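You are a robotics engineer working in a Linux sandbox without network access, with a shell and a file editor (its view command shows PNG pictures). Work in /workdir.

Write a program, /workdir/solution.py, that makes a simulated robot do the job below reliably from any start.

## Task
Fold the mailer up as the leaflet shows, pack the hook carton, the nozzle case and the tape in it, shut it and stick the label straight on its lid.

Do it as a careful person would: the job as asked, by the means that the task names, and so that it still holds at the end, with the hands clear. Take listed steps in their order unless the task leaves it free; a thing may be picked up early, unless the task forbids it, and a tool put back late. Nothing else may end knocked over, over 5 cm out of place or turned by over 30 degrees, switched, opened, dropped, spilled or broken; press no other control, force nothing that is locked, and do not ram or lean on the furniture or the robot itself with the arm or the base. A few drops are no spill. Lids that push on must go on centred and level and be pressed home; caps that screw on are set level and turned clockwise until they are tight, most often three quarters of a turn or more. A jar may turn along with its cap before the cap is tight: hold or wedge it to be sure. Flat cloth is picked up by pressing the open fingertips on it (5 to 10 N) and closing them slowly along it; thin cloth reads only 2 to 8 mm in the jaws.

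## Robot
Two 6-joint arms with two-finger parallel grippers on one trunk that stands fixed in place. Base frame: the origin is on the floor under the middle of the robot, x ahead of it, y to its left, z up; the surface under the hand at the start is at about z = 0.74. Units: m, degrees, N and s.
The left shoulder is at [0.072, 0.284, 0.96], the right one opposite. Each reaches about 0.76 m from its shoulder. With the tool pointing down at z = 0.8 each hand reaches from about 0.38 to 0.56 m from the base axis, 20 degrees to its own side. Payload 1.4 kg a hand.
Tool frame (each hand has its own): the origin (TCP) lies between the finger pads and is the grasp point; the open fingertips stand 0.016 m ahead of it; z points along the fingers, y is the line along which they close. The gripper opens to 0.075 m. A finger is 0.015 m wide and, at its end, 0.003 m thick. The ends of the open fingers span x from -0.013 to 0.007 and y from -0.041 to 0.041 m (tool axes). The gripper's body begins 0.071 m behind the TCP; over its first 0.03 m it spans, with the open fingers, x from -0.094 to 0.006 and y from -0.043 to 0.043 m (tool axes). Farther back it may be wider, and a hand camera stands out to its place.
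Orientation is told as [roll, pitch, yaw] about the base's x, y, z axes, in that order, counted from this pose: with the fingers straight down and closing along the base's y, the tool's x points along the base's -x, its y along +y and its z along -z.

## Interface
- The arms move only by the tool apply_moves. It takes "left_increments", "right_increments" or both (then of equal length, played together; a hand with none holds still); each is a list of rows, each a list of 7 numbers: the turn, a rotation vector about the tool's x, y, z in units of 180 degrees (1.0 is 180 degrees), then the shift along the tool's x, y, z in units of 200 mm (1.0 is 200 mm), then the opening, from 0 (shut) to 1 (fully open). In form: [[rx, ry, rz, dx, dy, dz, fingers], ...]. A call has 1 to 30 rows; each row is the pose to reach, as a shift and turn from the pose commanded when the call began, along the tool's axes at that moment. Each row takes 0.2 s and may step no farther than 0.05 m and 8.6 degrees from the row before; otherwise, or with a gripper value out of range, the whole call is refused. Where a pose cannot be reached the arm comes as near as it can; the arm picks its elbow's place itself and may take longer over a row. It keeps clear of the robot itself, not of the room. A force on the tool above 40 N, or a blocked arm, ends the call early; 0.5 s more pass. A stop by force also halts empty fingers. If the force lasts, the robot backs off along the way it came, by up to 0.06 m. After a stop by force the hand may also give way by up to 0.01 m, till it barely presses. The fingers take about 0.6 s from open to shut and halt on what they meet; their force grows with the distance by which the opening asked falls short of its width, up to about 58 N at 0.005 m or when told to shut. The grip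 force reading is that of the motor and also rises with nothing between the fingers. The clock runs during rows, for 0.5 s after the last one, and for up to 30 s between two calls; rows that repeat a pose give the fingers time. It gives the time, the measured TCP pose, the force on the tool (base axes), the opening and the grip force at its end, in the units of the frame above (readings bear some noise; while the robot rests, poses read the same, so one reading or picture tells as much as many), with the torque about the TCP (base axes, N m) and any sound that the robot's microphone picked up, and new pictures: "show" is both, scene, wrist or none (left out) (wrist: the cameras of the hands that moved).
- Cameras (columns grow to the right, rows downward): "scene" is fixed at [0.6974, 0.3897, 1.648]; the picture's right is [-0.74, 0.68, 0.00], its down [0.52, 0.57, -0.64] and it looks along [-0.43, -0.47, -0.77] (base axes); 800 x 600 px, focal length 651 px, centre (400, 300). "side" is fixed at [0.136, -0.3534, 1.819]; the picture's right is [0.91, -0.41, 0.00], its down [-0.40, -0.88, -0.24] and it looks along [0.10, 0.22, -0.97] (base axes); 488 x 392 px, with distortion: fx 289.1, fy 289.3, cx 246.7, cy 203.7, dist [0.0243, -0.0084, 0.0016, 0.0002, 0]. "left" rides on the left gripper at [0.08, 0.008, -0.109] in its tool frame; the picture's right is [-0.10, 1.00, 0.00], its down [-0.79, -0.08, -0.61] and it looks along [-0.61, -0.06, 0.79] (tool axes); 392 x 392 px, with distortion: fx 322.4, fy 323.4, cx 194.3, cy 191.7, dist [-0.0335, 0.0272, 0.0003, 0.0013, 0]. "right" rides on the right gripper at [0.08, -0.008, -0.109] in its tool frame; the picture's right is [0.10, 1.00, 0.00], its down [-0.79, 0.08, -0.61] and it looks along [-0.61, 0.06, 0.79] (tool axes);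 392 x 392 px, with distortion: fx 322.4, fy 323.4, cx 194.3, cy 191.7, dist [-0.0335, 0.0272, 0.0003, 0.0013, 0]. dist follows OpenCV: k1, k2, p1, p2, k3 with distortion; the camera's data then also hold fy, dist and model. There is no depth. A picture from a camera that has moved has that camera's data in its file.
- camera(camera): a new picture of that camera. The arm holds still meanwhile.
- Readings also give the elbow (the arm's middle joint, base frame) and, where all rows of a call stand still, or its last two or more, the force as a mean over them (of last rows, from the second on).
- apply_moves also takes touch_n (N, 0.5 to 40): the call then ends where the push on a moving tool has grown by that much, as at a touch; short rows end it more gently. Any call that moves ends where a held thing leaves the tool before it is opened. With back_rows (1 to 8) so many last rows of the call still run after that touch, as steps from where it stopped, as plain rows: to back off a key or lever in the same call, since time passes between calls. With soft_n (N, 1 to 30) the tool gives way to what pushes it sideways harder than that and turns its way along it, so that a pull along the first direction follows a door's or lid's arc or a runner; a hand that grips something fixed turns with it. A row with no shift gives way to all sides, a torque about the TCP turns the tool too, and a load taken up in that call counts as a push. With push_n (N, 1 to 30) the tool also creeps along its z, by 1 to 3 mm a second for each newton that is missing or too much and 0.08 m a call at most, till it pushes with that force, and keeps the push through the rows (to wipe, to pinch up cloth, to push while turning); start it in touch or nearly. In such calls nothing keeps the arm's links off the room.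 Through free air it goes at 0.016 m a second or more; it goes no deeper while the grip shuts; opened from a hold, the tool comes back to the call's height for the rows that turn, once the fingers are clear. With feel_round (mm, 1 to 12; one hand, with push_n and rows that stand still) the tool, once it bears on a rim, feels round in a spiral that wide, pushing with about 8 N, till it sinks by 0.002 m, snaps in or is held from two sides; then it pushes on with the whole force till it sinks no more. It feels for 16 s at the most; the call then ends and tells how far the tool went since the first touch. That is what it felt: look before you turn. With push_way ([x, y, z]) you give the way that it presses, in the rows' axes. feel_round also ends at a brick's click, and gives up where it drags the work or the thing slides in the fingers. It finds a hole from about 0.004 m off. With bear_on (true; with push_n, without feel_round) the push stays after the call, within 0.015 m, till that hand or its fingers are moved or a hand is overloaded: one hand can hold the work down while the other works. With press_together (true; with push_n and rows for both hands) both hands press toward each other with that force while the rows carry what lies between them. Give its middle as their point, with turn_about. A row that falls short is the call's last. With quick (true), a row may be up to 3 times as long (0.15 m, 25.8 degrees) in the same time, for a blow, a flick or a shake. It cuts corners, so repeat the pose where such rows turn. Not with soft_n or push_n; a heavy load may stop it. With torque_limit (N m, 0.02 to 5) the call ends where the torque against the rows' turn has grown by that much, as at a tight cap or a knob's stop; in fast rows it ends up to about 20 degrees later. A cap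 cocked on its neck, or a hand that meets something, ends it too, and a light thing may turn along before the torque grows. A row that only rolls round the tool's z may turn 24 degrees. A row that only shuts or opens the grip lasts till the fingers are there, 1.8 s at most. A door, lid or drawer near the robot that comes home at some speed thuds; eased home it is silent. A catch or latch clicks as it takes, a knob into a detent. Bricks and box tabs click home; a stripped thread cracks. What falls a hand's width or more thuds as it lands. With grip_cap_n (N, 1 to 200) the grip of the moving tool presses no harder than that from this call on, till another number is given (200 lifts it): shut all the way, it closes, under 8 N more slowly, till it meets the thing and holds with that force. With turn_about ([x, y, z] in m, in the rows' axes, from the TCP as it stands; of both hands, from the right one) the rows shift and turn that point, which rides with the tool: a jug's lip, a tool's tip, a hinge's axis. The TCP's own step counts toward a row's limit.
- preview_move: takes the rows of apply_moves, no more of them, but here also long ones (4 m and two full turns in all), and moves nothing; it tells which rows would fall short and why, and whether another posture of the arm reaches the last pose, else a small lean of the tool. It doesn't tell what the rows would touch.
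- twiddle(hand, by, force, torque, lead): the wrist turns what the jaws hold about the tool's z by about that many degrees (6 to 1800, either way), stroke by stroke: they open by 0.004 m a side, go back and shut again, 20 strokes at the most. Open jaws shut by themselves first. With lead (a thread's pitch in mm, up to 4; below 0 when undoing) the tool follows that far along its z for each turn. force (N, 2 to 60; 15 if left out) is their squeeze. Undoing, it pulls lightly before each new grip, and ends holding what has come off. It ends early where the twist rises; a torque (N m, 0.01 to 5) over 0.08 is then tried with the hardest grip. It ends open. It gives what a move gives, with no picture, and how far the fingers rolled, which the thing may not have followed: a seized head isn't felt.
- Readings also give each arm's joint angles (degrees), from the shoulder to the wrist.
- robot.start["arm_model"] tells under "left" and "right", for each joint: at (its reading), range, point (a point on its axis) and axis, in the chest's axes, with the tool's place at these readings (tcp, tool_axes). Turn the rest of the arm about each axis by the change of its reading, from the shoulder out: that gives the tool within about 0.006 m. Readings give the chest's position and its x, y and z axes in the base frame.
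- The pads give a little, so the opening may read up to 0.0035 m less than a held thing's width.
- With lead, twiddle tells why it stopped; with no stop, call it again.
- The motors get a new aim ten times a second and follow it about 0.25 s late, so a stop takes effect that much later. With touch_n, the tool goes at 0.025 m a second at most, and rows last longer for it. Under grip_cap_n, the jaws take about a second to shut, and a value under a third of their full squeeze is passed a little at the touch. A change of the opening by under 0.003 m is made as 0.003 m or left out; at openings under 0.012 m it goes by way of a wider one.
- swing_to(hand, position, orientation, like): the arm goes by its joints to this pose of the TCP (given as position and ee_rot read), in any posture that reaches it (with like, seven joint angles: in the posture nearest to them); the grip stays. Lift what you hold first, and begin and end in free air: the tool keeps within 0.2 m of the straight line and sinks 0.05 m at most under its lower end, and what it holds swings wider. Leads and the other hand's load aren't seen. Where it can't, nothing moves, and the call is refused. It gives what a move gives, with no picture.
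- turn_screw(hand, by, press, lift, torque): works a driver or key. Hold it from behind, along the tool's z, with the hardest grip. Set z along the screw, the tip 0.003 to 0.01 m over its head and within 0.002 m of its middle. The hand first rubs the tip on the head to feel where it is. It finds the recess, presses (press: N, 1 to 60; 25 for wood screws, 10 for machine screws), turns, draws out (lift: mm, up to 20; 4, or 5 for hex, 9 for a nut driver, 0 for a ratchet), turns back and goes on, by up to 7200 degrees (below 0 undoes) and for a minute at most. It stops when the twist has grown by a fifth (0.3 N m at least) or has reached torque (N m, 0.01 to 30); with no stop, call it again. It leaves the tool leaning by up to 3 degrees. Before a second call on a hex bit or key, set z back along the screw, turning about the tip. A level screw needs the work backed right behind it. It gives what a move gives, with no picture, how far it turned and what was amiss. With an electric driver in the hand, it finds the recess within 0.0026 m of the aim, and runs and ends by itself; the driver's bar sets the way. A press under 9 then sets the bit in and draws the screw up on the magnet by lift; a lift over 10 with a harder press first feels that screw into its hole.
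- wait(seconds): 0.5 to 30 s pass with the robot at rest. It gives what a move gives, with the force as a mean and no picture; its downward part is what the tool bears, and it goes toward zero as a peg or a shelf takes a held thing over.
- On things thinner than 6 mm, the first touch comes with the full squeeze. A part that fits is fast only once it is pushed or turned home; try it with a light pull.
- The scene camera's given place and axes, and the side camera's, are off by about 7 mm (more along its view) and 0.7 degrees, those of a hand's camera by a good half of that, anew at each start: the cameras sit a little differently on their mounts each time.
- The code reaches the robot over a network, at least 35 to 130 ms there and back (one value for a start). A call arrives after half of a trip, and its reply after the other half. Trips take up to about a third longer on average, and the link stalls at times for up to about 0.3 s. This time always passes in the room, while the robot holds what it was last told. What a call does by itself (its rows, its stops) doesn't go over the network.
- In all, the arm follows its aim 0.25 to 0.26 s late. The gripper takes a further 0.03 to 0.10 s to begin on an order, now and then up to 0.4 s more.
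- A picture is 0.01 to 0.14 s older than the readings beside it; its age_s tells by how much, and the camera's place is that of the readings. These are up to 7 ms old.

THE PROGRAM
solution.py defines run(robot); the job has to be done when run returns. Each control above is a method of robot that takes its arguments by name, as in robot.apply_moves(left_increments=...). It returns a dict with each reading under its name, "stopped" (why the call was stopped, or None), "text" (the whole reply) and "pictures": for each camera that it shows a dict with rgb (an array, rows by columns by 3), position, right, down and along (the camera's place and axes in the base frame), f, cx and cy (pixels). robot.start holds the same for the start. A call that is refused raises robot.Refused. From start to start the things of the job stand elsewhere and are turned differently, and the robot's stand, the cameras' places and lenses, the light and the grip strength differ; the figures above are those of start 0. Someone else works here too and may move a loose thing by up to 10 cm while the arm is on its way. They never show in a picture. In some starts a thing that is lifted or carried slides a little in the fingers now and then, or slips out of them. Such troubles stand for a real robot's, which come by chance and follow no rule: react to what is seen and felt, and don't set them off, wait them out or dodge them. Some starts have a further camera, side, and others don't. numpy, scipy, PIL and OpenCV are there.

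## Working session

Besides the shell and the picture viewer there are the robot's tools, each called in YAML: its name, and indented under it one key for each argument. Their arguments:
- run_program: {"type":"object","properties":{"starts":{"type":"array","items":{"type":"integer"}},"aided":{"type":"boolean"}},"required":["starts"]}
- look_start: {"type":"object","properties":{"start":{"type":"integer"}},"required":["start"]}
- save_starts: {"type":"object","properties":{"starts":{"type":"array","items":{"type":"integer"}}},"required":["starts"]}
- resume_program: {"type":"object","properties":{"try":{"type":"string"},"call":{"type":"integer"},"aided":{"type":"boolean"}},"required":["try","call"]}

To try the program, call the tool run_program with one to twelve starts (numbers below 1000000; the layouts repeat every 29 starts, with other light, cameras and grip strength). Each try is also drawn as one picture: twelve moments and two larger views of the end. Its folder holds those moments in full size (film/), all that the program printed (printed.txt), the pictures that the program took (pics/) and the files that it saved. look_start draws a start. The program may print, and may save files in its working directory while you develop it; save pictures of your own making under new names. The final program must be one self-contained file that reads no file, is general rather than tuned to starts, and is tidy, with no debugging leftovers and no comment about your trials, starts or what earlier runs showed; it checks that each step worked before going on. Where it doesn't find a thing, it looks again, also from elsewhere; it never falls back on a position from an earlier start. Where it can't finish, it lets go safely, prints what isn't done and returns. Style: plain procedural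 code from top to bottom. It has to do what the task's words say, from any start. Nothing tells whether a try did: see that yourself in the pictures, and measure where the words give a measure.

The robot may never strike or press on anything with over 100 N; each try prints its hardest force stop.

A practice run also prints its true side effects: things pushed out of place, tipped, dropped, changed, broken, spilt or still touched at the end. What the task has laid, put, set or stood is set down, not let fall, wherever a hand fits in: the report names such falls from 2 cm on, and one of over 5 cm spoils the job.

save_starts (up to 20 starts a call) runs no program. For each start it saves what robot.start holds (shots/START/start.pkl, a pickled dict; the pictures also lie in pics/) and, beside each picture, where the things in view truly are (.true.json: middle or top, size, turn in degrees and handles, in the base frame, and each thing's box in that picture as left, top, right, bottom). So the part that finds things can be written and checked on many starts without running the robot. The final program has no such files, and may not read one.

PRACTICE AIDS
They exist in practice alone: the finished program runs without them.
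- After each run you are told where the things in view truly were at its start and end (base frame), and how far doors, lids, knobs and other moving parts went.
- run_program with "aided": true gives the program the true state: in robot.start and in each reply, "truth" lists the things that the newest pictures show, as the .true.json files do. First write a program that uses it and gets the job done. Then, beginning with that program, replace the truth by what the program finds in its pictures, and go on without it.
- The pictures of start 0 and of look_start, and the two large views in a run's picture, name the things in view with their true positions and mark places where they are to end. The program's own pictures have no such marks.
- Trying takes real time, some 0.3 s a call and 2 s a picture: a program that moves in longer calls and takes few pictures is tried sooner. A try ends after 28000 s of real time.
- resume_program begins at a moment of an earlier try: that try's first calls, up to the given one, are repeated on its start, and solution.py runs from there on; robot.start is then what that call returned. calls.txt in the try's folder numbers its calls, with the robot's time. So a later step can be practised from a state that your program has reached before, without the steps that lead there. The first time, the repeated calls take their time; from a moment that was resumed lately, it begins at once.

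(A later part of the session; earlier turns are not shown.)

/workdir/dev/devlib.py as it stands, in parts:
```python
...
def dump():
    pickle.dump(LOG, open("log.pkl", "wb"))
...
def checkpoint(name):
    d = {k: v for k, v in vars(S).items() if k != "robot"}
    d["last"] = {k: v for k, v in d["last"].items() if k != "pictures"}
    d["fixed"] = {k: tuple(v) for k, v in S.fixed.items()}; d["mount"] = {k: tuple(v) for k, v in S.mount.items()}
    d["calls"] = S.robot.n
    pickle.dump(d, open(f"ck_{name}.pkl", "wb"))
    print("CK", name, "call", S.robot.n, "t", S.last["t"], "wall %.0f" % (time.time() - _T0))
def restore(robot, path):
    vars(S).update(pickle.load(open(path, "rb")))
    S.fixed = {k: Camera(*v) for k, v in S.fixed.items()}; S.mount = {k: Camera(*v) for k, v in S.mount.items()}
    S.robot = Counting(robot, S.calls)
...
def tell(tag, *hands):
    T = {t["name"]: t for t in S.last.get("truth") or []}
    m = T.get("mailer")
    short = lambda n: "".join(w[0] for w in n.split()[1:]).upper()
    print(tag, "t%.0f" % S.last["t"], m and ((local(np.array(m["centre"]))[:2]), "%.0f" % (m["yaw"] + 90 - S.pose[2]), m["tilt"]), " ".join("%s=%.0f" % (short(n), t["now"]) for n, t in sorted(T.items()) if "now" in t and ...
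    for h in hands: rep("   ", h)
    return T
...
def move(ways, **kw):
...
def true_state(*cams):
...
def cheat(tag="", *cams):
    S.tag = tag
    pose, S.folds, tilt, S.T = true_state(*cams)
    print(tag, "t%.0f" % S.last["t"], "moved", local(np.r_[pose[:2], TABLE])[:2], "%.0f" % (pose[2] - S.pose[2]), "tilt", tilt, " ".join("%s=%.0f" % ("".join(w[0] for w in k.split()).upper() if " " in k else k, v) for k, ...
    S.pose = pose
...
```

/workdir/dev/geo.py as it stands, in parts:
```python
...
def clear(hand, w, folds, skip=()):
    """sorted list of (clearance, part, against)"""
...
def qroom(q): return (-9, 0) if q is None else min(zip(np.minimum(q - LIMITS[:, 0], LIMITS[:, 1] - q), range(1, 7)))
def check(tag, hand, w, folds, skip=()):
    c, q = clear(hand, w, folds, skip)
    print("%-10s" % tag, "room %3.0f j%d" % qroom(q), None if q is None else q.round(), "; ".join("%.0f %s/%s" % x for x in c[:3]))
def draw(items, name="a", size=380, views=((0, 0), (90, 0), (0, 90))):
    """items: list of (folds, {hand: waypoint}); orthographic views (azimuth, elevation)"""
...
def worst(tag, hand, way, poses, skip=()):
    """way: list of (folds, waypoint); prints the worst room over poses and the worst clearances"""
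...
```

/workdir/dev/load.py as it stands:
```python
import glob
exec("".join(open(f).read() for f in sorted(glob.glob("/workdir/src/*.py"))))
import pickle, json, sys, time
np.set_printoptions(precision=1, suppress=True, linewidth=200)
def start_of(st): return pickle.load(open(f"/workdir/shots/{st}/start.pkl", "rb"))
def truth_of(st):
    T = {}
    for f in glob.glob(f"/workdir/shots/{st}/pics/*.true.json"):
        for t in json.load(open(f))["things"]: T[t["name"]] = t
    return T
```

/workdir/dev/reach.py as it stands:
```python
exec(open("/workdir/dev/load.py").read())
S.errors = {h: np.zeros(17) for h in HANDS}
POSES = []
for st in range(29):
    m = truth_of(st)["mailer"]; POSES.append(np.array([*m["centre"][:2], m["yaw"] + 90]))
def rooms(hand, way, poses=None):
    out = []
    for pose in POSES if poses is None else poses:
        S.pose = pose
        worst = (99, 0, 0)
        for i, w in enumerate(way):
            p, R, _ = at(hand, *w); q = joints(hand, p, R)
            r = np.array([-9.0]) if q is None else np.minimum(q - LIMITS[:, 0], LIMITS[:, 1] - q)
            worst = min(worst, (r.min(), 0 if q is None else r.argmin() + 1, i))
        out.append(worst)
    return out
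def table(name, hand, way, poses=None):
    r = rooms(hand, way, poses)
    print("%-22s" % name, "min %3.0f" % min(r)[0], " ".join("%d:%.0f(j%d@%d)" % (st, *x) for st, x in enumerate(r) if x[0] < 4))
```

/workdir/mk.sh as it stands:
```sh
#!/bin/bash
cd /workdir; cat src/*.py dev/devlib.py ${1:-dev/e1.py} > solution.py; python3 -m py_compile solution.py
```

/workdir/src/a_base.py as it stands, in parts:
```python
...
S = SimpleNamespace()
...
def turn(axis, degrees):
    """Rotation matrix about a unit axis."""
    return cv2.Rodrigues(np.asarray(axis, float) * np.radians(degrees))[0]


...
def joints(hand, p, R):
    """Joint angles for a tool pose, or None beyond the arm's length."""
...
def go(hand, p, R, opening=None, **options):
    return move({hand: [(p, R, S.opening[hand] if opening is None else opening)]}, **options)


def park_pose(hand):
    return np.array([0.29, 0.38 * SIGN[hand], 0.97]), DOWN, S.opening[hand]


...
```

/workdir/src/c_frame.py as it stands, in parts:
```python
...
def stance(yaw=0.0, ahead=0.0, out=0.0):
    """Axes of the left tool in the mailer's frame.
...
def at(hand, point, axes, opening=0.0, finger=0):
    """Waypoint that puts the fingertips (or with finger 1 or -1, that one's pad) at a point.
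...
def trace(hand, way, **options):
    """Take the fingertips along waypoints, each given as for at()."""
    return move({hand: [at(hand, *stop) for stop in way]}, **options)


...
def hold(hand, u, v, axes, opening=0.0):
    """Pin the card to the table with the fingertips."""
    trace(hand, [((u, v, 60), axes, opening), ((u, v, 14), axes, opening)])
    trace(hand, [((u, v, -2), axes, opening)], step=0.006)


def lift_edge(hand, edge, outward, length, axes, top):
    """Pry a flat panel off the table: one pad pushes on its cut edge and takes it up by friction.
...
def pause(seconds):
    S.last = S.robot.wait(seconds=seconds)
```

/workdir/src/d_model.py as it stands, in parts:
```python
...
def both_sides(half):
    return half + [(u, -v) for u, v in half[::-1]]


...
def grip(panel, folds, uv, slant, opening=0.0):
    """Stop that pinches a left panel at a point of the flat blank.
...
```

View /workdir/v/a.png

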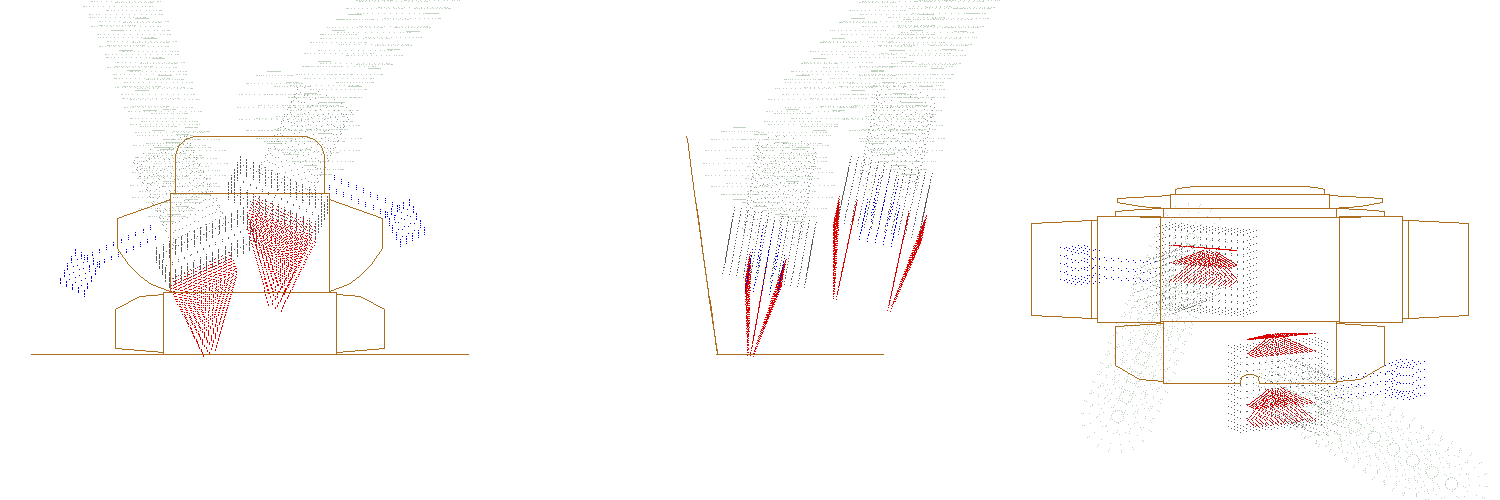

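```bash
cd /workdir && cat > dev/p1.py <<'EOF'
exec(open("/workdir/dev/geo.py").read())
import itertools
FLIP = np.diag([-1., -1, 1])
def fe(th, b, slant, fam, uv=(-92, 114)):
    p, R, op = grip("left front ear", {"front": th, "left front ear": b}, uv, -slant, 0)
    return p, R @ FLIP if fam else R, op
pose = np.array(eval(sys.argv[1]), float)
for fam in (0, 1):
  for slant in (0, 15, 30, 45, 60):
    row = []
    for th in (0, 20, 40, 55, 70, 85, 100, 115, 130, 146):
        best = []
        for b in range(-40, 81, 10):
            S.pose = pose; w = fe(th, b, slant, fam)
            r = qroom(joints("left", *at("left", *w)[:2]))[0]
            if r < 5: continue
            c, q = clear("left", w, {"back": 85, "front": th, "left front ear": b}, ("front ear",))
            c = [x for x in c if x[2] != "feeder"]
            if c[0][0] > 5: best.append(b)
        row.append("%3d:%-8s" % (th, "%d..%d" % (best[0], best[-1]) if best else "-"))
    print("AB"[fam], "%2d" % slant, *row)
EOF
for p in "(0.40,0,0)" "(0.40,-0.08,0)" "(0.40,0.08,0)" "(0.40,0,-20)"; do echo $p; python3 dev/p1.py "$p"; done
```

```text
(0.40,0,0)
A  0   0:30..80    20:40..60    40:-         55:-         70:-         85:-        100:-        115:-        130:-        146:-       
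A 15   0:30..40    20:30..80    40:40..50    55:50..50    70:-         85:-        100:-        115:-        130:-        146:-       
A 30   0:-         20:60..80    40:20..70    55:30..50    70:30..50    85:-        100:-        115:-        130:-        146:-       
A 45   0:-         20:-         40:20..80    55:10..70    70:-10..50   85:-10..40  100:-10..30  115:-10..0   130:-        146:-       
A 60   0:-         20:-         40:70..80    55:10..80    70:0..50     85:0..40    100:0..30    115:-10..30  130:-        146:-       
B  0   0:-         20:-         40:-         55:-         70:-         85:-        100:-        115:-        130:-        146:-40..-30
B 15   0:-         20:-         40:-         55:-         70:-         85:-        100:-        115:-40..-40 130:-40..-30 146:-40..-20
B 30   0:-         20:-         40:-         55:10..20    70:10..20    85:-10..20  100:-40..0   115:-40..-10 130:-40..-10 146:-       
B 45   0:-         20:-         40:40..40    55:10..40    70:-10..30   85:-40..30  100:-40..30  115:-40..-10 130:-        146:-       
B 60   0:-         20:-         40:-         55:10..50    70:-30..50   85:-40..40  100:-40..30  115:-40..-30 130:-        146:-       
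(0.40,-0.08,0)
A  0   0:30..80    20:40..50    40:-         55:-         70:-         85:-        100:-        115:-        130:-        146:-       
A 15   0:30..40    20:30..80    40:40..50    55:50..50    70:-         85:-        100:-        115:-        130:-        146:-       
A 30   0:-         20:60..80    40:20..70    55:30..50    70:30..50    85:-        100:-        115:-        130:-        146:-       
A 45   0:-         20:-         40:20..80    55:10..70    70:10..50    85:10..40   100:10..30   115:-        130:-        146:-       
A 60   0:-         20:-         40:70..80    55:10..80    70:10..50    85:10..40   100:10..30   115:10..30   130:-        146:-       
B  0   0:-         20:-         40:-         55:-         70:-         85:-        100:-        115:-        130:-        146:-40..-30
B 15   0:-         20:-         40:20..30    55:30..30    70:-         85:-        100:-        115:-40..-40 130:-40..-30 146:-40..-20
B 30   0:-         20:50..50    40:30..50    55:10..40    70:10..40    85:-10..30  100:-40..0   115:-40..-10 130:-40..-10 146:-       
B 45   0:-         20:-         40:40..60    55:10..50    70:-10..50   85:-40..40  100:-40..30  115:-40..-10 130:-        146:-       
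B 60   0:-         20:-         40:-         55:10..70    70:-30..60   85:-40..50  100:-40..40  115:-40..-30 130:-        146:-       
(0.40,0.08,0)
A  0   0:30..80    20:40..60    40:-         55:-         70:-         85:-        100:-        115:-        130:-        146:-       
A 15   0:30..40    20:30..80    40:40..50    55:50..50    70:-         85:-        100:-        115:-        130:-        146:-       
A 30   0:-         20:60..80    40:20..70    55:30..50    70:30..50    85:-        100:-        115:-        130:-        146:-20..-20
A 45   0:-         20:-         40:20..80    55:10..70    70:-10..50   85:-20..40  100:-20..30  115:-20..0   130:-        146:-20..-20
A 60   0:-         20:-         40:70..80    55:10..80    70:-10..50   85:-20..40  100:-20..30  115:-20..20  130:-        146:-       
B  0   0:-         20:-         40:-         55:-         70:-         85:-        100:-        115:-        130:-        146:-40..-30
B 15   0:-         20:-         40:-         55:-         70:-         85:-        100:-        115:-40..-40 130:-40..-30 146:-40..-20
B 30   0:-         20:-         40:-         55:-         70:-         85:-10..0   100:-40..0   115:-40..-10 130:-40..-10 146:-       
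B 45   0:-         20:-         40:-         55:10..20    70:-10..20   85:-40..10  100:-40..10  115:-40..-10 130:-        146:-       
B 60   0:-         20:-         40:-         55:20..30    70:-30..30   85:-40..30  100:-40..20  115:-40..-30 130:-        146:-       
(0.40,0,-20)
A  0   0:30..80    20:40..60    40:-         55:-         70:-         85:-        100:-        115:-        130:-        146:-       
A 15   0:30..80    20:30..80    40:40..50    55:-         70:-         85:-        100:-        115:-        130:-        146:-       
A 30   0:30..80    20:20..80    40:20..80    55:30..50    70:30..30    85:-        100:-        115:-30..-30 130:-        146:-20..-20
A 45   0:40..80    20:20..80    40:10..80    55:10..70    70:-10..50   85:-30..30  100:-30..10  115:-30..0   130:-        146:-       
A 60   0:-         20:20..80    40:0..80     55:-10..80   70:-30..50   85:-30..40  100:-30..20  115:-20..0   130:-        146:-       
B  0   0:-         20:-         40:-         55:-         70:-         85:-        100:-        115:-        130:-        146:-40..-30
B 15   0:-         20:-         40:-         55:-         70:-         85:-        100:-        115:-40..-40 130:-40..-30 146:-40..-20
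B 30   0:-         20:-         40:-         55:-         70:-         85:-10..-10 100:-40..0   115:-40..-10 130:-40..-20 146:-       
B 45   0:-         20:-         40:0..0      55:-10..0    70:-30..0    85:-40..0   100:-40..10  115:-40..-10 130:-        146:-       
B 60   0:-         20:-         40:20..20    55:-20..20   70:-40..20   85:-40..20  100:-40..20  115:-40..-30 130:-        146:-       
```

```bash
cd /workdir && cat > dev/p1.py <<'EOF'
exec(open("/workdir/dev/geo.py").read())
FLIP = np.diag([-1., -1, 1])
def fe(th, b, slant, fam, uv=(-92, 114)):
    p, R, op = grip("left front ear", {"front": th, "left front ear": b}, uv, -slant, 0)
    return p, R @ FLIP if fam else R, op
for pose in ((0.40, 0, 0), (0.40, -0.07, 0), (0.36, -0.0, 0), (0.40, 0, 15)):
  S.pose = np.array(pose, float); print(pose)
  for slant in (22, 30, 38):
    for th, b in ((45, 40), (146, -20), (146, -35)):
        check("s%d %d %d" % (slant, th, b), "left", fe(th, b, slant, 1), {"back": 85, "front": th, "left front ear": b}, ("front ear",))
EOF
python3 dev/p1.py
```

```text
(0.4, 0, 0)
s22 45 40  room -15 j6 [  16.   22.  136.   18.   43. -133.] 7 cam/feeder; 20 finger/front; 33 finger/left outer
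s22 146 -20 room  26 j5 [  7.  48. 105.  31.  28. -32.] 0 cam/feeder; 14 house/left wing; 15 arm/feeder
s22 146 -35 room  39 j5 [ 11.  37. 116.  16.  41. -12.] 0 cam/feeder; 12 house/left wing; 21 finger/front
s30 45 40  room  -5 j6 [  20.   17.  143.    6.   50. -123.] 12 cam/feeder; 20 finger/front; 34 finger/left outer
s30 146 -20 room  31 j5 [  9.  52.  94.  47.  33. -39.] 0 cam/feeder; 0 house/left wing; 18 arm/feeder
s30 146 -35 room  42 j5 [ 12.  42. 105.  32.  44. -18.] 0 house/left wing; 8 cam/feeder; 20 finger/front
s38 45 40  room   4 j6 [  25.   13.  149.   -4.   59. -114.] 19 finger/front; 26 cam/feeder; 34 finger/left outer
s38 146 -20 room  27 j4 [ 11.  57.  83.  61.  37. -44.] 0 cam/feeder; 0 house/left wing; 15 finger/left wing
s38 146 -35 room  41 j4 [ 14.  48.  93.  47.  47. -24.] 0 house/left wing; 9 cyl/left wing; 16 house/lid
(0.4, -0.07, 0)
s22 45 40  room   3 j6 [  29.   24.  133.    6.   46. -115.] 7 cam/feeder; 20 finger/front; 33 finger/left outer
s22 146 -20 room  27 j5 [ 17.  47. 108.  10.  29. -11.] 0 cam/feeder; 13 arm/feeder; 14 house/left wing
s22 146 -35 room  42 j5 [ 21.  38. 115.   5.  44.   3.] 0 cam/feeder; 12 house/left wing; 21 finger/front
s30 45 40  room  11 j6 [  33.   21.  138.   -3.   55. -107.] 12 cam/feeder; 20 finger/front; 34 finger/left outer
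s30 146 -20 room  30 j5 [ 18.  51.  95.  32.  32. -21.] 0 cam/feeder; 0 house/left wing; 20 finger/front
s30 146 -35 room  43 j5 [ 22.  43. 103.  23.  45.  -4.] 0 house/left wing; 8 cam/feeder; 20 finger/front
s38 45 40  room  17 j6 [  38.   18.  142.   -9.   65. -101.] 19 finger/front; 26 cam/feeder; 34 finger/left outer
s38 146 -20 room  33 j5 [ 20.  57.  81.  50.  35. -30.] 0 cam/feeder; 0 house/left wing; 15 finger/left wing
s38 146 -35 room  44 j5 [ 23.  49.  90.  40.  46. -11.] 0 house/left wing; 9 cyl/left wing; 16 house/lid
(0.36, -0.0, 0)
s22 45 40  room -11 j6 [  19.   16.  146.   12.   44. -129.] 7 cam/feeder; 20 finger/front; 28 house/body
s22 146 -20 room  26 j5 [  8.  42. 117.  23.  28. -30.] 0 cam/feeder; 14 house/left wing; 16 arm/feeder
s22 146 -35 room  40 j5 [ 12.  31. 127.   9.  42. -10.] 0 cam/feeder; 12 house/left wing; 21 finger/front
s30 45 40  room  -0 j6 [  24.   10.  153.    0.   51. -118.] 12 cam/feeder; 17 house/body; 20 finger/front
s30 146 -20 room  30 j5 [ 10.  46. 107.  39.  32. -38.] 0 cam/feeder; 0 house/left wing; 20 arm/feeder
s30 146 -35 room  42 j5 [ 13.  36. 117.  25.  44. -16.] 0 house/left wing; 8 cam/feeder; 20 finger/front
s38 45 40  room   9 j6 [  30.    7.  157.   -9.   61. -109.] 4 house/body; 11 arm/body; 19 finger/front
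s38 146 -20 room  35 j5 [ 12.  50.  97.  52.  37. -43.] 0 cam/feeder; 0 house/left wing; 15 finger/left wing
s38 146 -35 room  44 j5 [ 15.  41. 107.  39.  46. -22.] 0 house/left wing; 9 cyl/left wing; 16 house/lid
(0.4, 0, 15)
s22 45 40  room  19 j6 [ 26.  14. 153. -14.  50. -99.] 7 cam/feeder; 20 finger/front; 28 house/body
s22 146 -20 room  29 j5 [  8.  37. 133. -15.  31.   1.] 0 cam/feeder; 10 arm/feeder; 14 house/left wing
s22 146 -35 room  38 j3 [ 14.  28. 137. -14.  48.  12.] 0 cam/feeder; 12 house/left wing; 21 finger/front
s30 45 40  room  19 j3 [ 33.  11. 156. -18.  61. -92.] 12 cam/feeder; 17 house/body; 20 finger/front
s30 146 -20 room  30 j5 [  9.  39. 123.   7.  32. -10.] 0 cam/feeder; 0 house/left wing; 20 finger/front
s30 146 -35 room  45 j5 [ 14.  31. 127.   4.  47.   5.] 0 house/left wing; 8 cam/feeder; 20 finger/front
s38 45 40  room  18 j3 [ 39.   9. 157. -20.  73. -86.] 7 arm/body; 8 house/body; 19 finger/front
s38 146 -20 room  33 j5 [ 11.  43. 112.  26.  35. -19.] 0 cam/feeder; 0 house/left wing; 15 finger/left wing
s38 146 -35 room  44 j5 [ 15.  36. 117.  20.  46.  -2.] 0 house/left wing; 9 cyl/left wing; 16 house/lid
```

```bash
cd /workdir && cat > dev/p1.py <<'EOF'
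exec(open("/workdir/dev/geo.py").read())
FLIP = np.diag([-1., -1, 1])
def fe(th, b, slant, fam, uv=(-92, 114)):
    p, R, op = grip("left front ear", {"front": th, "left front ear": b}, uv, -slant, 0)
    return p, R @ FLIP if fam else R, op
for pose in eval(sys.argv[1]):
  S.pose = np.array(pose, float); print(pose)
  for slant in (25, 35, 45):
    row = []
    for th in (0, 30, 60, 80, 100, 115, 125, 135, 146):
        best = []
        for b in range(-45, 71, 5):
            w = fe(th, b, slant, 0)
            r = qroom(joints("left", *at("left", *w)[:2]))
            if r[0] < -30: continue
            best.append((r[0], r[1], b, w))
        out = []
        for r, j, b, w in sorted(best, key=lambda x: -x[0])[:8]:
            c, q = clear("left", w, {"back": 25, "front": th, "left front ear": b}, ("front ear",))
            c = [x for x in c if x[2] != "feeder"]
            if c[0][0] > 8: out.append((r, j, b)); break
        row.append("%3d:%-13s" % (th, "%.0f(j%d)b%d" % out[0] if out else "-"))
    print("%2d" % slant, *row)
EOF
python3 dev/p1.py "[(0.42,0,0),(0.42,0,-20),(0.42,0.07,-20),(0.46,0.07,-20),(0.42,0,-35),(0.42,-0.07,-20)]"
```

```text
(0.42, 0, 0)
25   0:27(j3)b65      30:59(j4)b65      60:39(j4)b40      80:-             100:-             115:-             125:-             135:-             146:-            
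35   0:16(j3)b60      30:55(j3)b70      60:48(j5)b40      80:39(j5)b25     100:-             115:-             125:-             135:-             146:-            
45   0:-              30:45(j3)b70      60:58(j5)b45      80:47(j5)b25     100:38(j4)b15     115:23(j6)b0      125:16(j6)b-5     135:9(j6)b-10     146:2(j6)b-15    
(0.42, 0, -20)
25   0:44(j3)b50      30:45(j4)b45      60:-              80:-             100:-             115:-3(j6)b-35    125:3(j6)b-30     135:1(j6)b-30     146:5(j6)b-25    
35   0:35(j3)b40      30:59(j4)b55      60:37(j4)b20      80:-             100:34(j6)b-15    115:22(j6)b-20    125:19(j6)b-20    135:11(j4)b-20    146:4(j4)b-25    
45   0:25(j3)b40      30:58(j3)b70      60:48(j5)b25      80:44(j4)b5      100:36(j6)b-10    115:25(j4)b-15    125:18(j6)b-20    135:9(j6)b-25     146:-2(j4)b-30   
(0.42, 0.07, -20)
25   0:45(j3)b55      30:37(j4)b70      60:-              80:-             100:-             115:17(j6)b-35    125:20(j6)b-30    135:15(j6)b-30    146:9(j6)b-30    
35   0:37(j5)b45      30:53(j4)b50      60:25(j4)b20      80:-             100:39(j5)b-20    115:29(j6)b-25    125:23(j4)b-25    135:14(j6)b-30    146:5(j4)b-30    
45   0:28(j3)b40      30:54(j3)b70      60:44(j5)b15      80:43(j5)b-5     100:37(j6)b-20    115:26(j6)b-25    125:18(j4)b-25    135:11(j4)b-30    146:1(j4)b-35    
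(0.46, 0.07, -20)
25   0:53(j5)b60      30:30(j4)b70      60:-              80:-             100:-             115:15(j6)b-35    125:19(j6)b-30    135:14(j6)b-30    146:6(j4)b-30    
35   0:43(j3)b55      30:48(j4)b45      60:-              80:-             100:35(j4)b-20    115:27(j4)b-25    125:17(j6)b-30    135:10(j4)b-30    146:2(j4)b-35    
45   0:36(j3)b45      30:63(j4)b65      60:41(j5)b10      80:41(j5)b-10    100:36(j4)b-20    115:24(j4)b-25    125:16(j6)b-30    135:6(j6)b-35     146:-5(j4)b-40   
(0.42, 0, -35)
25   0:57(j3)b70      30:24(j4)b70      60:-              80:-             100:-             115:21(j6)b-35    125:19(j4)b-30    135:12(j6)b-35    146:3(j4)b-35    
35   0:50(j3)b60      30:41(j4)b70      60:-              80:-             100:33(j4)b-25    115:26(j4)b-30    125:15(j6)b-35    135:8(j4)b-35     146:-1(j4)b-40   
45   0:40(j3)b55      30:58(j4)b70      60:39(j4)b5       80:41(j5)b-15    100:35(j4)b-25    115:22(j4)b-30    125:14(j6)b-35    135:4(j6)b-40     146:-9(j0)b-40   
(0.42, -0.07, -20)
25   0:49(j3)b70      30:48(j4)b50      60:-              80:-             100:-             115:-             125:-             135:-             146:-8(j6)b-25   
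35   0:38(j3)b70      30:61(j5)b55      60:41(j5)b25      80:26(j4)b15     100:17(j6)b-15    115:7(j6)b-20     125:6(j6)b-20     135:5(j6)b-20     146:-0(j4)b-20   
45   0:29(j3)b70      30:66(j3)b70      60:50(j4)b30      80:44(j5)b10     100:30(j4)b0      115:22(j6)b-10    125:14(j6)b-15    135:6(j4)b-20     146:-8(j6)b-30   
```

```bash
cd /workdir && cat > dev/p1.py <<'EOF'
exec(open("/workdir/dev/geo.py").read())
import itertools
def fe(th, b, slant, uv=(-92, 114)):
    return grip("left front ear", {"front": th, "left front ear": b}, uv, -slant, 0)
for slant in (38, 45):
 for x in (0.34, 0.38, 0.42):
  row = []
  for y in (-0.07, 0, 0.06, 0.12):
    res = []
    for yaw, b in itertools.product(range(-30, 31, 5), range(-40, 11, 3)):
        S.pose = np.array([x, y, yaw]); w = fe(148, b, slant)
        q = joints("left", *at("left", *w)[:2]); res.append((*qroom(q), yaw, b))
    r, j, yaw, b = max(res); S.pose = np.array([x, y, yaw]); c, q = clear("left", fe(148, b, slant), {"back": 25, "front": 148, "left front ear": b}, ("front ear",))
    c = [k for k in c if k[2] != "feeder"]
    row.append("y%.2f: %.0f(j%d) yaw%d b%d %.0f %s/%s |" % (y, r, j, yaw, b, *c[0]))
  print(slant, x, *row)
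EOF
python3 dev/p1.py
```

```text
38 0.34 y-0.07: 19(j5) yaw5 b8 -46 house/table | y0.00: 25(j6) yaw10 b5 -40 house/table | y0.06: 28(j5) yaw20 b8 -46 house/table | y0.12: 33(j5) yaw30 b5 -40 house/table |
38 0.38 y-0.07: 16(j6) yaw5 b5 -40 house/table | y0.00: 21(j5) yaw15 b8 -46 house/table | y0.06: 27(j6) yaw20 b5 -40 house/table | y0.12: 30(j5) yaw30 b5 -40 house/table |
38 0.42 y-0.07: 16(j6) yaw10 b8 -46 house/table | y0.00: 18(j6) yaw15 b5 -40 house/table | y0.06: 22(j5) yaw25 b8 -46 house/table | y0.12: 27(j6) yaw30 b5 -40 house/table |
45 0.34 y-0.07: 18(j4) yaw5 b8 -38 house/table | y0.00: 24(j6) yaw15 b8 -38 house/table | y0.06: 27(j6) yaw25 b8 -38 house/table | y0.12: 31(j6) yaw30 b5 -32 house/table |
45 0.38 y-0.07: 16(j6) yaw10 b8 -38 house/table | y0.00: 20(j4) yaw15 b8 -38 house/table | y0.06: 26(j6) yaw25 b8 -38 house/table | y0.12: 28(j6) yaw30 b5 -32 house/table |
45 0.42 y-0.07: 11(j6) yaw10 b5 -32 house/table | y0.00: 18(j6) yaw20 b8 -38 house/table | y0.06: 21(j4) yaw25 b8 -38 house/table | y0.12: 23(j4) yaw30 b5 -32 house/table |
```

```bash
cd /workdir && cat > dev/p1.py <<'EOF'
exec(open("/workdir/dev/geo.py").read())
import itertools
def fe(th, b, slant, uv=(-92, 114)):
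    return grip("left front ear", {"front": th, "left front ear": b}, uv, -slant, 0)
def low(w):
    p, R, _ = w; return ((np.vstack([_house, _cyl, _cam]) - [0, 0, 16]) @ R.T + p)[:, 2].min()
for slant in (30, 38, 45):
 for x in (0.34, 0.38, 0.42):
  row = []
  for y in (-0.07, 0, 0.06, 0.12):
    res = []
    for yaw, b in itertools.product(range(-40, 31, 5), range(-50, 11, 2)):
        S.pose = np.array([x, y, yaw]); w = fe(146, b, slant)
        if low(w) < 22: continue
        q = joints("left", *at("left", *w)[:2]); res.append((*qroom(q), yaw, b))
    r, j, yaw, b = max(res); S.pose = np.array([x, y, yaw]); c, q = clear("left", fe(146, b, slant), {"back": 25, "front": 146, "left front ear": b}, ("front ear",))
    c = [k for k in c if k[2] != "feeder"]
    row.append("y%.2f: %.0f(j%d) yaw%d b%d %.0f %s/%s |" % (y, r, j, yaw, b, *c[0]))
  print(slant, x, *row)
EOF
python3 dev/p1.py
```

```text
30 0.34 y-0.07: 9(j6) yaw30 b-50 -35 arm/body | y0.00: 12(j6) yaw-30 b-26 20 house/table | y0.06: 15(j6) yaw-25 b-28 20 finger/front | y0.12: 20(j6) yaw-15 b-26 20 house/table |
30 0.38 y-0.07: 3(j6) yaw-30 b-26 20 house/table | y0.00: 9(j6) yaw-25 b-26 20 house/table | y0.06: 13(j6) yaw-20 b-26 20 house/table | y0.12: 16(j6) yaw-15 b-28 20 finger/front |
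30 0.42 y-0.07: -1(j6) yaw-25 b-26 20 house/table | y0.00: 5(j4) yaw-25 b-28 20 finger/front | y0.06: 9(j6) yaw-15 b-26 20 house/table | y0.12: 13(j4) yaw-10 b-26 20 house/table |
38 0.34 y-0.07: 5(j6) yaw-30 b-24 19 finger/front | y0.00: 11(j6) yaw-25 b-24 19 finger/front | y0.06: 14(j6) yaw-15 b-22 19 finger/front | y0.12: 17(j6) yaw-10 b-24 19 finger/front |
38 0.38 y-0.07: 2(j6) yaw-25 b-24 19 finger/front | y0.00: 7(j6) yaw-20 b-24 19 finger/front | y0.06: 12(j6) yaw-15 b-24 19 finger/front | y0.12: 15(j6) yaw-5 b-22 19 finger/front |
38 0.42 y-0.07: -1(j6) yaw-20 b-24 19 finger/front | y0.00: 6(j4) yaw-15 b-22 19 finger/front | y0.06: 8(j4) yaw-10 b-22 19 finger/front | y0.12: 11(j4) yaw-5 b-24 19 finger/front |
45 0.34 y-0.07: 5(j6) yaw-20 b-18 19 finger/front | y0.00: 10(j6) yaw-15 b-18 19 finger/front | y0.06: 14(j4) yaw-10 b-18 19 finger/front | y0.12: 17(j6) yaw0 b-18 19 finger/front |
45 0.38 y-0.07: 2(j6) yaw-15 b-18 19 finger/front | y0.00: 7(j6) yaw-10 b-18 19 finger/front | y0.06: 11(j6) yaw-5 b-18 19 finger/front | y0.12: 14(j6) yaw0 b-20 19 finger/front |
45 0.42 y-0.07: -2(j6) yaw-10 b-18 19 finger/front | y0.00: 4(j4) yaw-10 b-20 19 finger/front | y0.06: 7(j4) yaw-5 b-20 19 finger/front | y0.12: 11(j6) yaw5 b-18 19 finger/front |
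```

```bash
cd /workdir && cat > dev/p1.py <<'EOF'
exec(open("/workdir/dev/geo.py").read())
def fe(th, b, slant=45, op=0, uv=(-92, 114)):
    return grip("left front ear", {"front": th, "left front ear": b}, uv, -slant, op)
def be(th, b, slant=40, op=0, uv=(92, 114)):
    return grip("left back ear", {"back": th, "left back ear": b}, uv, slant, op)
ys = (0, 0.05, 0.11)
for th, b, x, yaw in ((0, 45, 0.43, -18), (30, 45, 0.43, -18), (60, 30, 0.41, -15), (80, 15, 0.39, -12), (100, 3, 0.37, -10), (115, -6, 0.35, -10), (130, -13, 0.35, -10), (146, -20, 0.35, -10)):
    worst("f%d" % th, "left", [({"back": 28, "front": th, "left front ear": b}, fe(th, b))], [(x, y, yaw) for y in ys], ("front ear",))
worst("far", "left", [({"back": 28, "left front ear": 40}, fe(0, 40, op=40, uv=(-92 - 30, 114 + 30)))], [(0.43, y, -18) for y in ys])
worst("hold", "left", [({"back": 28}, ((-75, 55, 3), stance(-90, 15, 20), 0))], [(0.43, -y, 18) for y in ys], ("front",))
print()
ys = (0, -0.05, -0.11)
for slant in (34, 40):
 for th, b, x, yaw in ((22, 50, 0.35, 15), (22, 60, 0.35, 15), (40, 50, 0.35, 10), (60, 40, 0.36, 0), (80, 20, 0.38, 0), (100, 0, 0.38, 0), (120, -8, 0.38, 0), (146, -14, 0.38, 0), (146, -14, 0.38, 10)):
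    worst("b%d" % th, "left", [({"front": 88, "back": th, "left back ear": b}, be(th, b, slant))], [(x, y, yaw) for y in ys], ("back ear",))
EOF
python3 dev/p1.py
```

```text
f0       0 room  24 j3 (0.43, 0, -18) | 14 cam/table; 16 arm/feeder; 18 finger/front
f30      0 room  50 j5 (0.43, 0.11, -18) | 18 finger/front; 27 house/feeder; 36 finger/left outer
f60      0 room  38 j4 (0.41, 0.11, -15) | 0 house/feeder; 18 finger/front; 27 cyl/feeder
f80      0 room  33 j4 (0.39, 0.11, -12) | 0 house/feeder; 5 cyl/feeder; 7 arm/feeder
f100     0 room  29 j4 (0.37, 0.11, -10) | 0 arm/feeder; 0 cyl/feeder; 0 house/feeder
f115     0 room  26 j6 (0.35, 0, -10) | 0 arm/feeder; 0 cyl/feeder; 0 house/feeder
f130     0 room  15 j6 (0.35, 0, -10) | 0 arm/feeder; 0 house/feeder; 1 cyl/feeder
f146     0 room   4 j6 (0.35, 0, -10) | 0 arm/feeder; 0 house/feeder; 3 cyl/feeder
far      0 room  19 j3 (0.43, 0, -18) | 5 house/feeder; 9 arm/feeder; 17 cyl/feeder
hold     0 room  53 j3 (0.43, 0, 18) | 17 finger/base; 25 finger/left front ear; 34 finger/left outer

b22      0 room  46 j4 (0.35, 0, 15) | 17 finger/left wing; 19 finger/back; 22 house/left wing
b22      0 room  43 j4 (0.35, 0, 15) | 19 finger/back; 20 finger/left wing; 27 house/left wing
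b40      0 room  58 j5 (0.35, 0, 10) | 17 finger/left wing; 19 finger/back; 22 house/left wing
b60      0 room  53 j5 (0.36, 0, 0) | 4 cam/feeder; 12 finger/left wing; 17 house/left wing
b80      0 room  41 j5 (0.38, 0, 0) | 0 cam/feeder; 0 finger/left wing; 11 house/left wing
b100     0 room  35 j5 (0.38, 0, 0) | 0 cam/feeder; 0 finger/left wing; 9 house/left wing
b120     0 room  31 j6 (0.38, 0, 0) | 0 cam/feeder; 3 finger/left wing; 9 house/left wing
b146     0 room  20 j6 (0.38, 0, 0) | 0 cam/feeder; 1 finger/left wing; 3 arm/feeder
b146     0 room  12 j4 (0.38, 0, 10) | -2 arm/body; 0 cam/feeder; 1 finger/left wing
b22      0 room  35 j4 (0.35, 0, 15) | 13 finger/left wing; 14 house/left wing; 18 finger/back
b22      0 room  33 j4 (0.35, 0, 15) | 17 finger/left wing; 18 finger/back; 19 house/left wing
b40      0 room  54 j4 (0.35, 0, 10) | 13 finger/left wing; 14 house/left wing; 18 finger/back
b60      0 room  56 j5 (0.36, 0, 0) | 9 finger/left wing; 9 house/left wing; 16 cam/feeder
b80      0 room  46 j5 (0.38, 0, 0) | 0 cam/feeder; 0 finger/left wing; 3 house/left wing
b100     0 room  42 j5 (0.38, 0, 0) | 0 cam/feeder; 0 finger/left wing; 1 house/left wing
b120     0 room  34 j6 (0.38, 0, 0) | 0 cam/feeder; 2 house/left wing; 2 finger/left wing
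b146     0 room  21 j3 (0.38, 0, 0) | 0 cam/feeder; 1 finger/left wing; 3 house/left wing
b146     0 room  11 j4 (0.38, 0, 10) | -10 arm/body; 0 cam/feeder; 1 finger/left wing
```

```bash
cd /workdir && cat dev/lay.py | head -30; cat > dev/p2.py <<'EOF'
exec(open("/workdir/dev/load.py").read())
def rect(c, size, yaw):
    return np.array(c[:2]) + np.array([[1, 1], [1, -1], [-1, -1], [-1, 1]]) * np.array(size[:2]) / 2 @ turn(Z, yaw)[:2, :2].T
def dense(P): return np.vstack([a + (b - a) * np.linspace(0, 1, 30)[:, None] for a, b in zip(P, np.roll(P, -1, 0))])
LAY = []
for st in range(29):
    T = truth_of(st); m = T["mailer"]
    it = np.array([T[n]["centre"][:2] for n in ("hook carton", "nozzle case", "tape")])
    c = it.mean(0); d = np.linalg.svd(it - c)[2][0]
    tray = rect(c, (0.26, 0.13), np.degrees(np.arctan2(d[1], d[0])))
    l = T["label"]; fc = np.array(l["centre"][:2]) + 0.037 * turn(Z, l["yaw"] + 90)[:2, 0]
    feeder = rect(fc, (0.12, 0.118), l["yaw"] + 90)
    LAY.append((np.array([*m["centre"][:2], m["yaw"] + 90]), tray, feeder, it, l))
    foot = np.array(both_sides([(-118, 140), (-55, 160), (-48, 227), (48, 227), (55, 160), (65, 140)])) / 1000
    def free(x, y, yaw):
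        P = np.float32(foot @ turn(Z, yaw)[:2, :2].T + [x, y])
        return min(-cv2.pointPolygonTest(P, tuple(map(float, p)), True) for p in np.vstack([dense(tray), dense(feeder)]))
    ys = np.arange(-0.25, 0.2, 0.01); out = []
    for x, yaw in ((0.43, 18), (0.35, 10), (0.35, -15), (0.39, 0), (0.43, -18)):
        ok = [y for y in ys if free(x, y, yaw) > 0.025]; out.append("%5.2f..%5.2f" % (ok[0], ok[-1]) if ok else "     -      ")
    if __name__ == "__main__": print("%2d" % st, "%.2f %5.2f %3.0f" % tuple(LAY[-1][0]), "tray %.2f %.2f" % tuple(c), "feeder %.2f %.2f %3.0f |" % (*fc, l["yaw"] + 90), *out, sep="  ")
EOF
python3 dev/p2.py
```

```text
exec(open("/workdir/dev/load.py").read())
for st in range(29):
    T = truth_of(st); m = T["mailer"]; pose = [*m["centre"][:2], m["yaw"] + 90]; o, A = frame_of(pose)
    loc = lambda n: np.round((A.T @ (np.array(T[n]["centre"]) - o))[:2] * 1000).astype(int) if n in T else None
    print(st, "x %.2f y %+.2f yaw %+.0f" % tuple(pose), "label", loc("label"), "%+.0f" % (T["label"]["yaw"] + 90 - pose[2]) if "label" in T else "", "items", loc("hook carton"), loc("nozzle case"), loc("tape"), list(start_of(st)["pictures"]))
 0  0.31 -0.11  21  tray 0.38 -0.48  feeder 0.38 0.28  -8 |  -0.11..-0.05  -0.08..-0.04  -0.12..-0.04  -0.07..-0.04  -0.08..-0.03
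 1  0.44 -0.13 -11  tray 0.51 -0.43  feeder 0.46 0.30 -27 |  -0.06..-0.01  -0.15.. 0.02  -0.25..-0.01  -0.14..-0.02  -0.17..-0.03
 2  0.32 -0.11  -2  tray 0.46 -0.45  feeder 0.40 0.25 -17 |  -0.11..-0.07  -0.14..-0.06  -0.16..-0.06  -0.12..-0.08  -0.13..-0.07
 3  0.38  0.00  -3  tray 0.49 -0.39  feeder 0.42 0.35 -30 |   0.00.. 0.03  -0.02.. 0.05  -0.15.. 0.03  -0.01.. 0.02  -0.01.. 0.02
 4  0.27 -0.08  -6  tray 0.36 -0.38  feeder 0.32 0.37  11 |  -0.02.. 0.06   0.02.. 0.05   0.02.. 0.05   0.02.. 0.06   0.00.. 0.12
 5  0.35  0.02  13  tray 0.42 -0.35  feeder 0.41 0.40  -9 |   0.03.. 0.08   0.04.. 0.08  -0.06.. 0.08   0.05.. 0.07   0.05.. 0.07
 6  0.32  0.00  19  tray 0.38 -0.33  feeder 0.42 0.35 -26 |  -0.02.. 0.03   0.02.. 0.05   0.02.. 0.03   0.01.. 0.02   0.00.. 0.01
 7  0.41 -0.07  31  tray 0.60 -0.38  feeder 0.46 0.36   4 |  -0.07.. 0.04  -0.25.. 0.12  -0.25.. 0.05  -0.09.. 0.04  -0.15.. 0.04
 8  0.37 -0.13 -18  tray 0.49 -0.44  feeder 0.44 0.31  14 |  -0.07..-0.02  -0.06.. 0.06  -0.15..-0.01  -0.05..-0.02  -0.06..-0.01
 9  0.46 -0.05   4  tray 0.56 -0.40  feeder 0.56 0.37  -2 |  -0.03.. 0.19  -0.25.. 0.19  -0.25.. 0.19  -0.08.. 0.19  -0.11.. 0.06
10  0.43 -0.18 -11  tray 0.62 -0.46  feeder 0.50 0.25 -11 |  -0.11..-0.04  -0.25.. 0.12  -0.25..-0.04  -0.25..-0.05  -0.25..-0.06
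11  0.29  0.02  -4  tray 0.43 -0.31  feeder 0.34 0.42  -2 |   0.08.. 0.10   0.04.. 0.10  -0.04.. 0.10   0.06.. 0.11   0.03.. 0.16
12  0.26 -0.09 -23  tray 0.25 -0.44  feeder 0.37 0.32  25 |  -0.14.. 0.00  -0.07..-0.02  -0.06..-0.02  -0.07..-0.02  -0.09.. 0.03
13  0.36 -0.14 -15  tray 0.47 -0.43  feeder 0.45 0.24   1 |  -0.11..-0.08  -0.13..-0.02  -0.13..-0.07  -0.12..-0.08  -0.12..-0.08
14  0.42  0.05   1  tray 0.53 -0.30  feeder 0.48 0.43   3 |   0.09.. 0.12   0.05.. 0.19  -0.10.. 0.12   0.06.. 0.11   0.05.. 0.11
15  0.35 -0.13 -12  tray 0.54 -0.37  feeder 0.48 0.26  -3 |  -0.06..-0.06  -0.07.. 0.05  -0.15..-0.04  -0.06..-0.05  -0.06..-0.06
16  0.47  0.00  -5  tray 0.50 -0.36  feeder 0.57 0.36   7 |   0.03.. 0.19   0.02.. 0.19  -0.21.. 0.19   0.03.. 0.19  -0.01.. 0.05
17  0.38  0.09  -6  tray 0.40 -0.28  feeder 0.48 0.45 -21 |   0.06.. 0.15   0.12.. 0.19   0.10.. 0.16   0.12.. 0.15   0.11.. 0.13
18  0.36  0.04  -5  tray 0.45 -0.30  feeder 0.49 0.42   6 |   0.02.. 0.12   0.01.. 0.19   0.01.. 0.11   0.02.. 0.09   0.02.. 0.09
19  0.33  0.04  14  tray 0.43 -0.32  feeder 0.42 0.38  -8 |   0.03.. 0.06   0.00.. 0.07  -0.02.. 0.07   0.01.. 0.06   0.00.. 0.06
20  0.33 -0.06  13  tray 0.36 -0.39  feeder 0.37 0.30 -11 |  -0.08..-0.03  -0.06..-0.02  -0.06..-0.02  -0.07..-0.02  -0.07.. 0.03
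21  0.26 -0.10   0  tray 0.36 -0.39  feeder 0.36 0.29 -32 |       -             -        -0.06..-0.05       -        -0.04.. 0.01
22  0.43  0.07   5  tray 0.59 -0.27  feeder 0.45 0.47  -5 |   0.02.. 0.15  -0.08.. 0.18  -0.25.. 0.16  -0.07.. 0.15  -0.12.. 0.15
23  0.31  0.07   1  tray 0.52 -0.33  feeder 0.37 0.42  19 |   0.00.. 0.11   0.00.. 0.09  -0.08.. 0.09   0.00.. 0.09   0.01.. 0.12
24  0.35 -0.05 -20  tray 0.42 -0.38  feeder 0.46 0.37 -24 |  -0.05.. 0.07  -0.06.. 0.10  -0.06.. 0.07  -0.06.. 0.06  -0.06.. 0.04
25  0.30 -0.02  -6  tray 0.33 -0.40  feeder 0.41 0.38  -7 |  -0.06.. 0.06   0.01.. 0.06   0.01.. 0.06   0.00.. 0.06  -0.01.. 0.05
26  0.41  0.01 -16  tray 0.48 -0.35  feeder 0.50 0.39  15 |   0.04.. 0.13   0.04.. 0.19  -0.03.. 0.08   0.05.. 0.06   0.04.. 0.05
27  0.31 -0.05  -4  tray 0.52 -0.33  feeder 0.37 0.38  -7 |   0.05.. 0.06   0.02.. 0.06  -0.11.. 0.06   0.03.. 0.06   0.02.. 0.10
28  0.33  0.00   4  tray 0.49 -0.29  feeder 0.39 0.38   2 |   0.03.. 0.06   0.03.. 0.05   0.02.. 0.05   0.03.. 0.06   0.03.. 0.06
```

```bash
cd /workdir && cat > dev/p1.py <<'EOF'
exec(open("/workdir/dev/geo.py").read())
def fe(th, b, slant=45, op=0, uv=(-92, 114)):
    return grip("left front ear", {"front": th, "left front ear": b}, uv, -slant, op)
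S.pose = np.array([0.37, 0.05, -10])
draw([({"back": 28, "front": th, "left front ear": b}, {"left": fe(th, b)}) for th, b in ((0, 45), (60, 30), (100, 3), (146, -20))], size=380, views=((0, 0), (0, 90)))
EOF
python3 dev/p1.py
```

```text
(no output)
```

View /workdir/v/a.png

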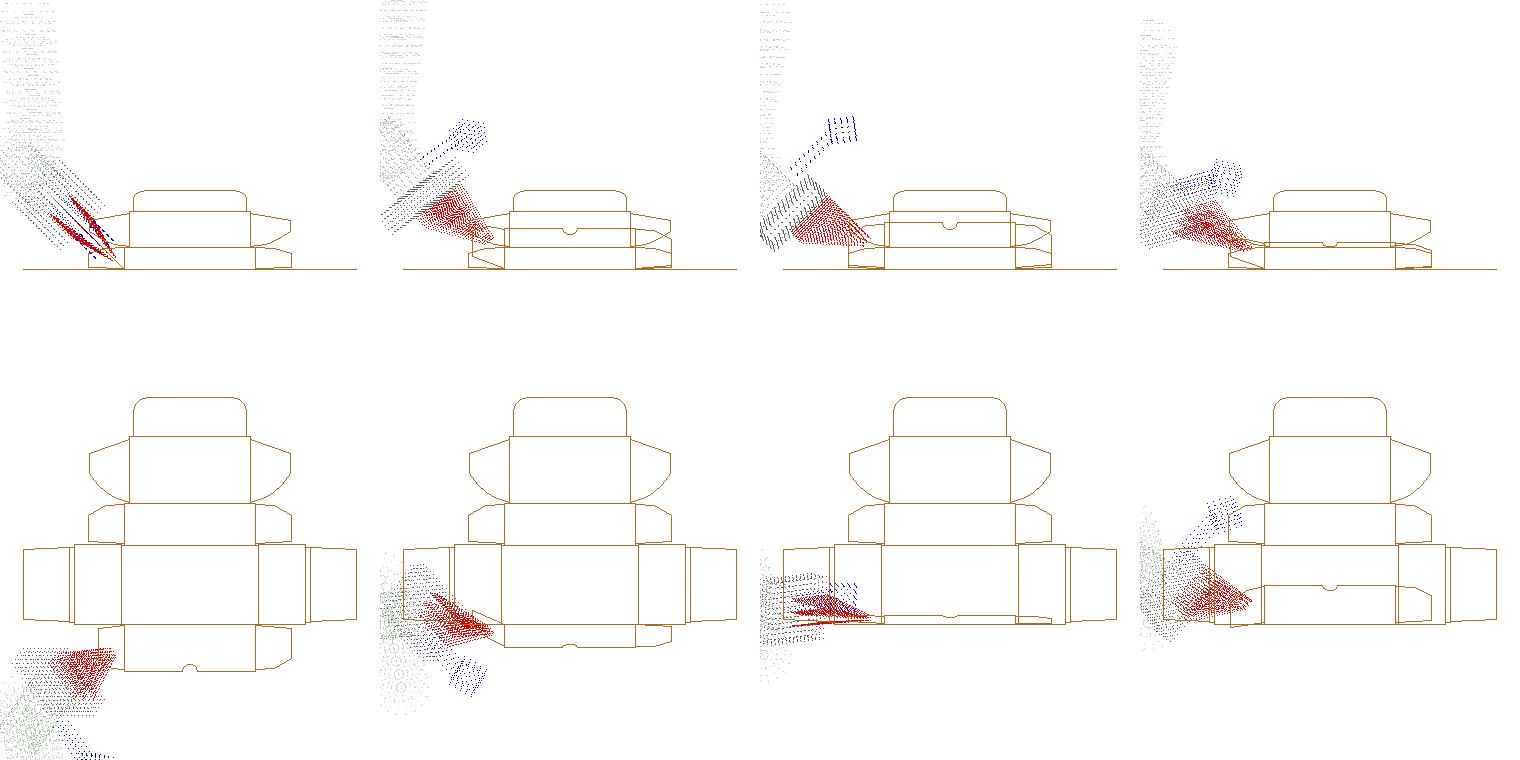

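```bash
cd /workdir && cat > dev/e1.py <<'EOF'
def be(wall, bend, slant, op=0, out=0):
    return grip("left back ear", {"back": wall, "left back ear": bend}, np.array([92, 113]) + out * turn(Z, -slant)[:2, 1], slant, op)
def fe(wall, bend, slant, op=0, out=0):
    return grip("left front ear", {"front": wall, "left front ear": bend}, np.array([-92, 113]) + out * turn(Z, slant)[:2, 1], -slant, op)
def carry(hand, way, **kw):
    """way: (pose, stop)"""
    pts = []
    for S.pose, stop in way: pts.append(at(hand, *stop))
    move({hand: pts}, **kw)
def run(robot):
    restore(robot, "/workdir/runs/036_start28/ck_a.pkl")
    P = lambda *a: np.array(a, float)
    y = 0.03
    trace("right", [be(w, 50, 0) for w in (0, 15, 30, 42, 54)], step=0.015)
    carry("right", [(P(0.43, y, 18), be(54, 50, 0))], step=0.015); pause(3); true_state("scene"); tell("w54", "right")
    trace("right", [be(40, 45, 0), be(26, 34, 0)], step=0.015)
    trace("right", [be(26, 34, 0, 20)], rest=2); trace("right", [be(26, 34, 0, 20, 50)]); cheat("released")
    hold("left", -75, 55, stance(-90, 15, 20))
    trace("right", [((-20, 160, 70), stance(0, 15, 8), 55)])
    lift_edge("right", (-80, 139.5), (0, 1), 49.5, stance(0, 15, 8), 70)
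    trace("right", [((-90, 150, 70), stance(0, 15, 8), 55)])
    true_state(); tell("lifted"); checkpoint("a")
    trace("right", [fe(0, 42, 45, 40, 50)])
    trace("right", [fe(0, 42, 45, 34, 22), fe(0, 42, 45, 16, 0)], step=0.01)
    trace("right", [fe(0, 42, 45)], rest=3)
    trace("left", [((-75, 55, 60), stance(-90, 15, 20))]); go("left", *park_pose("left"))
    true_state(); tell("pinched", "right")
    for th, b, x, yaw in ((30, 45, 0.43, -18), (60, 30, 0.41, -15), (80, 15, 0.39, -12), (100, 3, 0.37, -10), (115, -6, 0.35, -12), (130, -13, 0.34, -14), (140, -17, 0.34, -15)):
        carry("right", [(P(x, y, -yaw), fe(th, b, 45))], step=0.015); true_state("scene"); tell("f%d" % th, "right")
    checkpoint("b")
    for T in (2, 28, 30):
        pause(T)
        trace("right", [fe(th, b, 45) for th, b in ((130, -13), (115, -6), (100, 3), (80, 10))], step=0.015)
        trace("right", [fe(80, 10, 45, 20)], rest=2); cheat("rest")
        trace("right", [fe(80, 10, 45)], rest=3)
        trace("right", [fe(th, b, 45) for th, b in ((100, 3), (115, -6), (130, -13), (140, -17))], step=0.015); true_state("scene"); tell("peak", "right")
    dump()
EOF
./mk.sh
```

```text
(no output)
```

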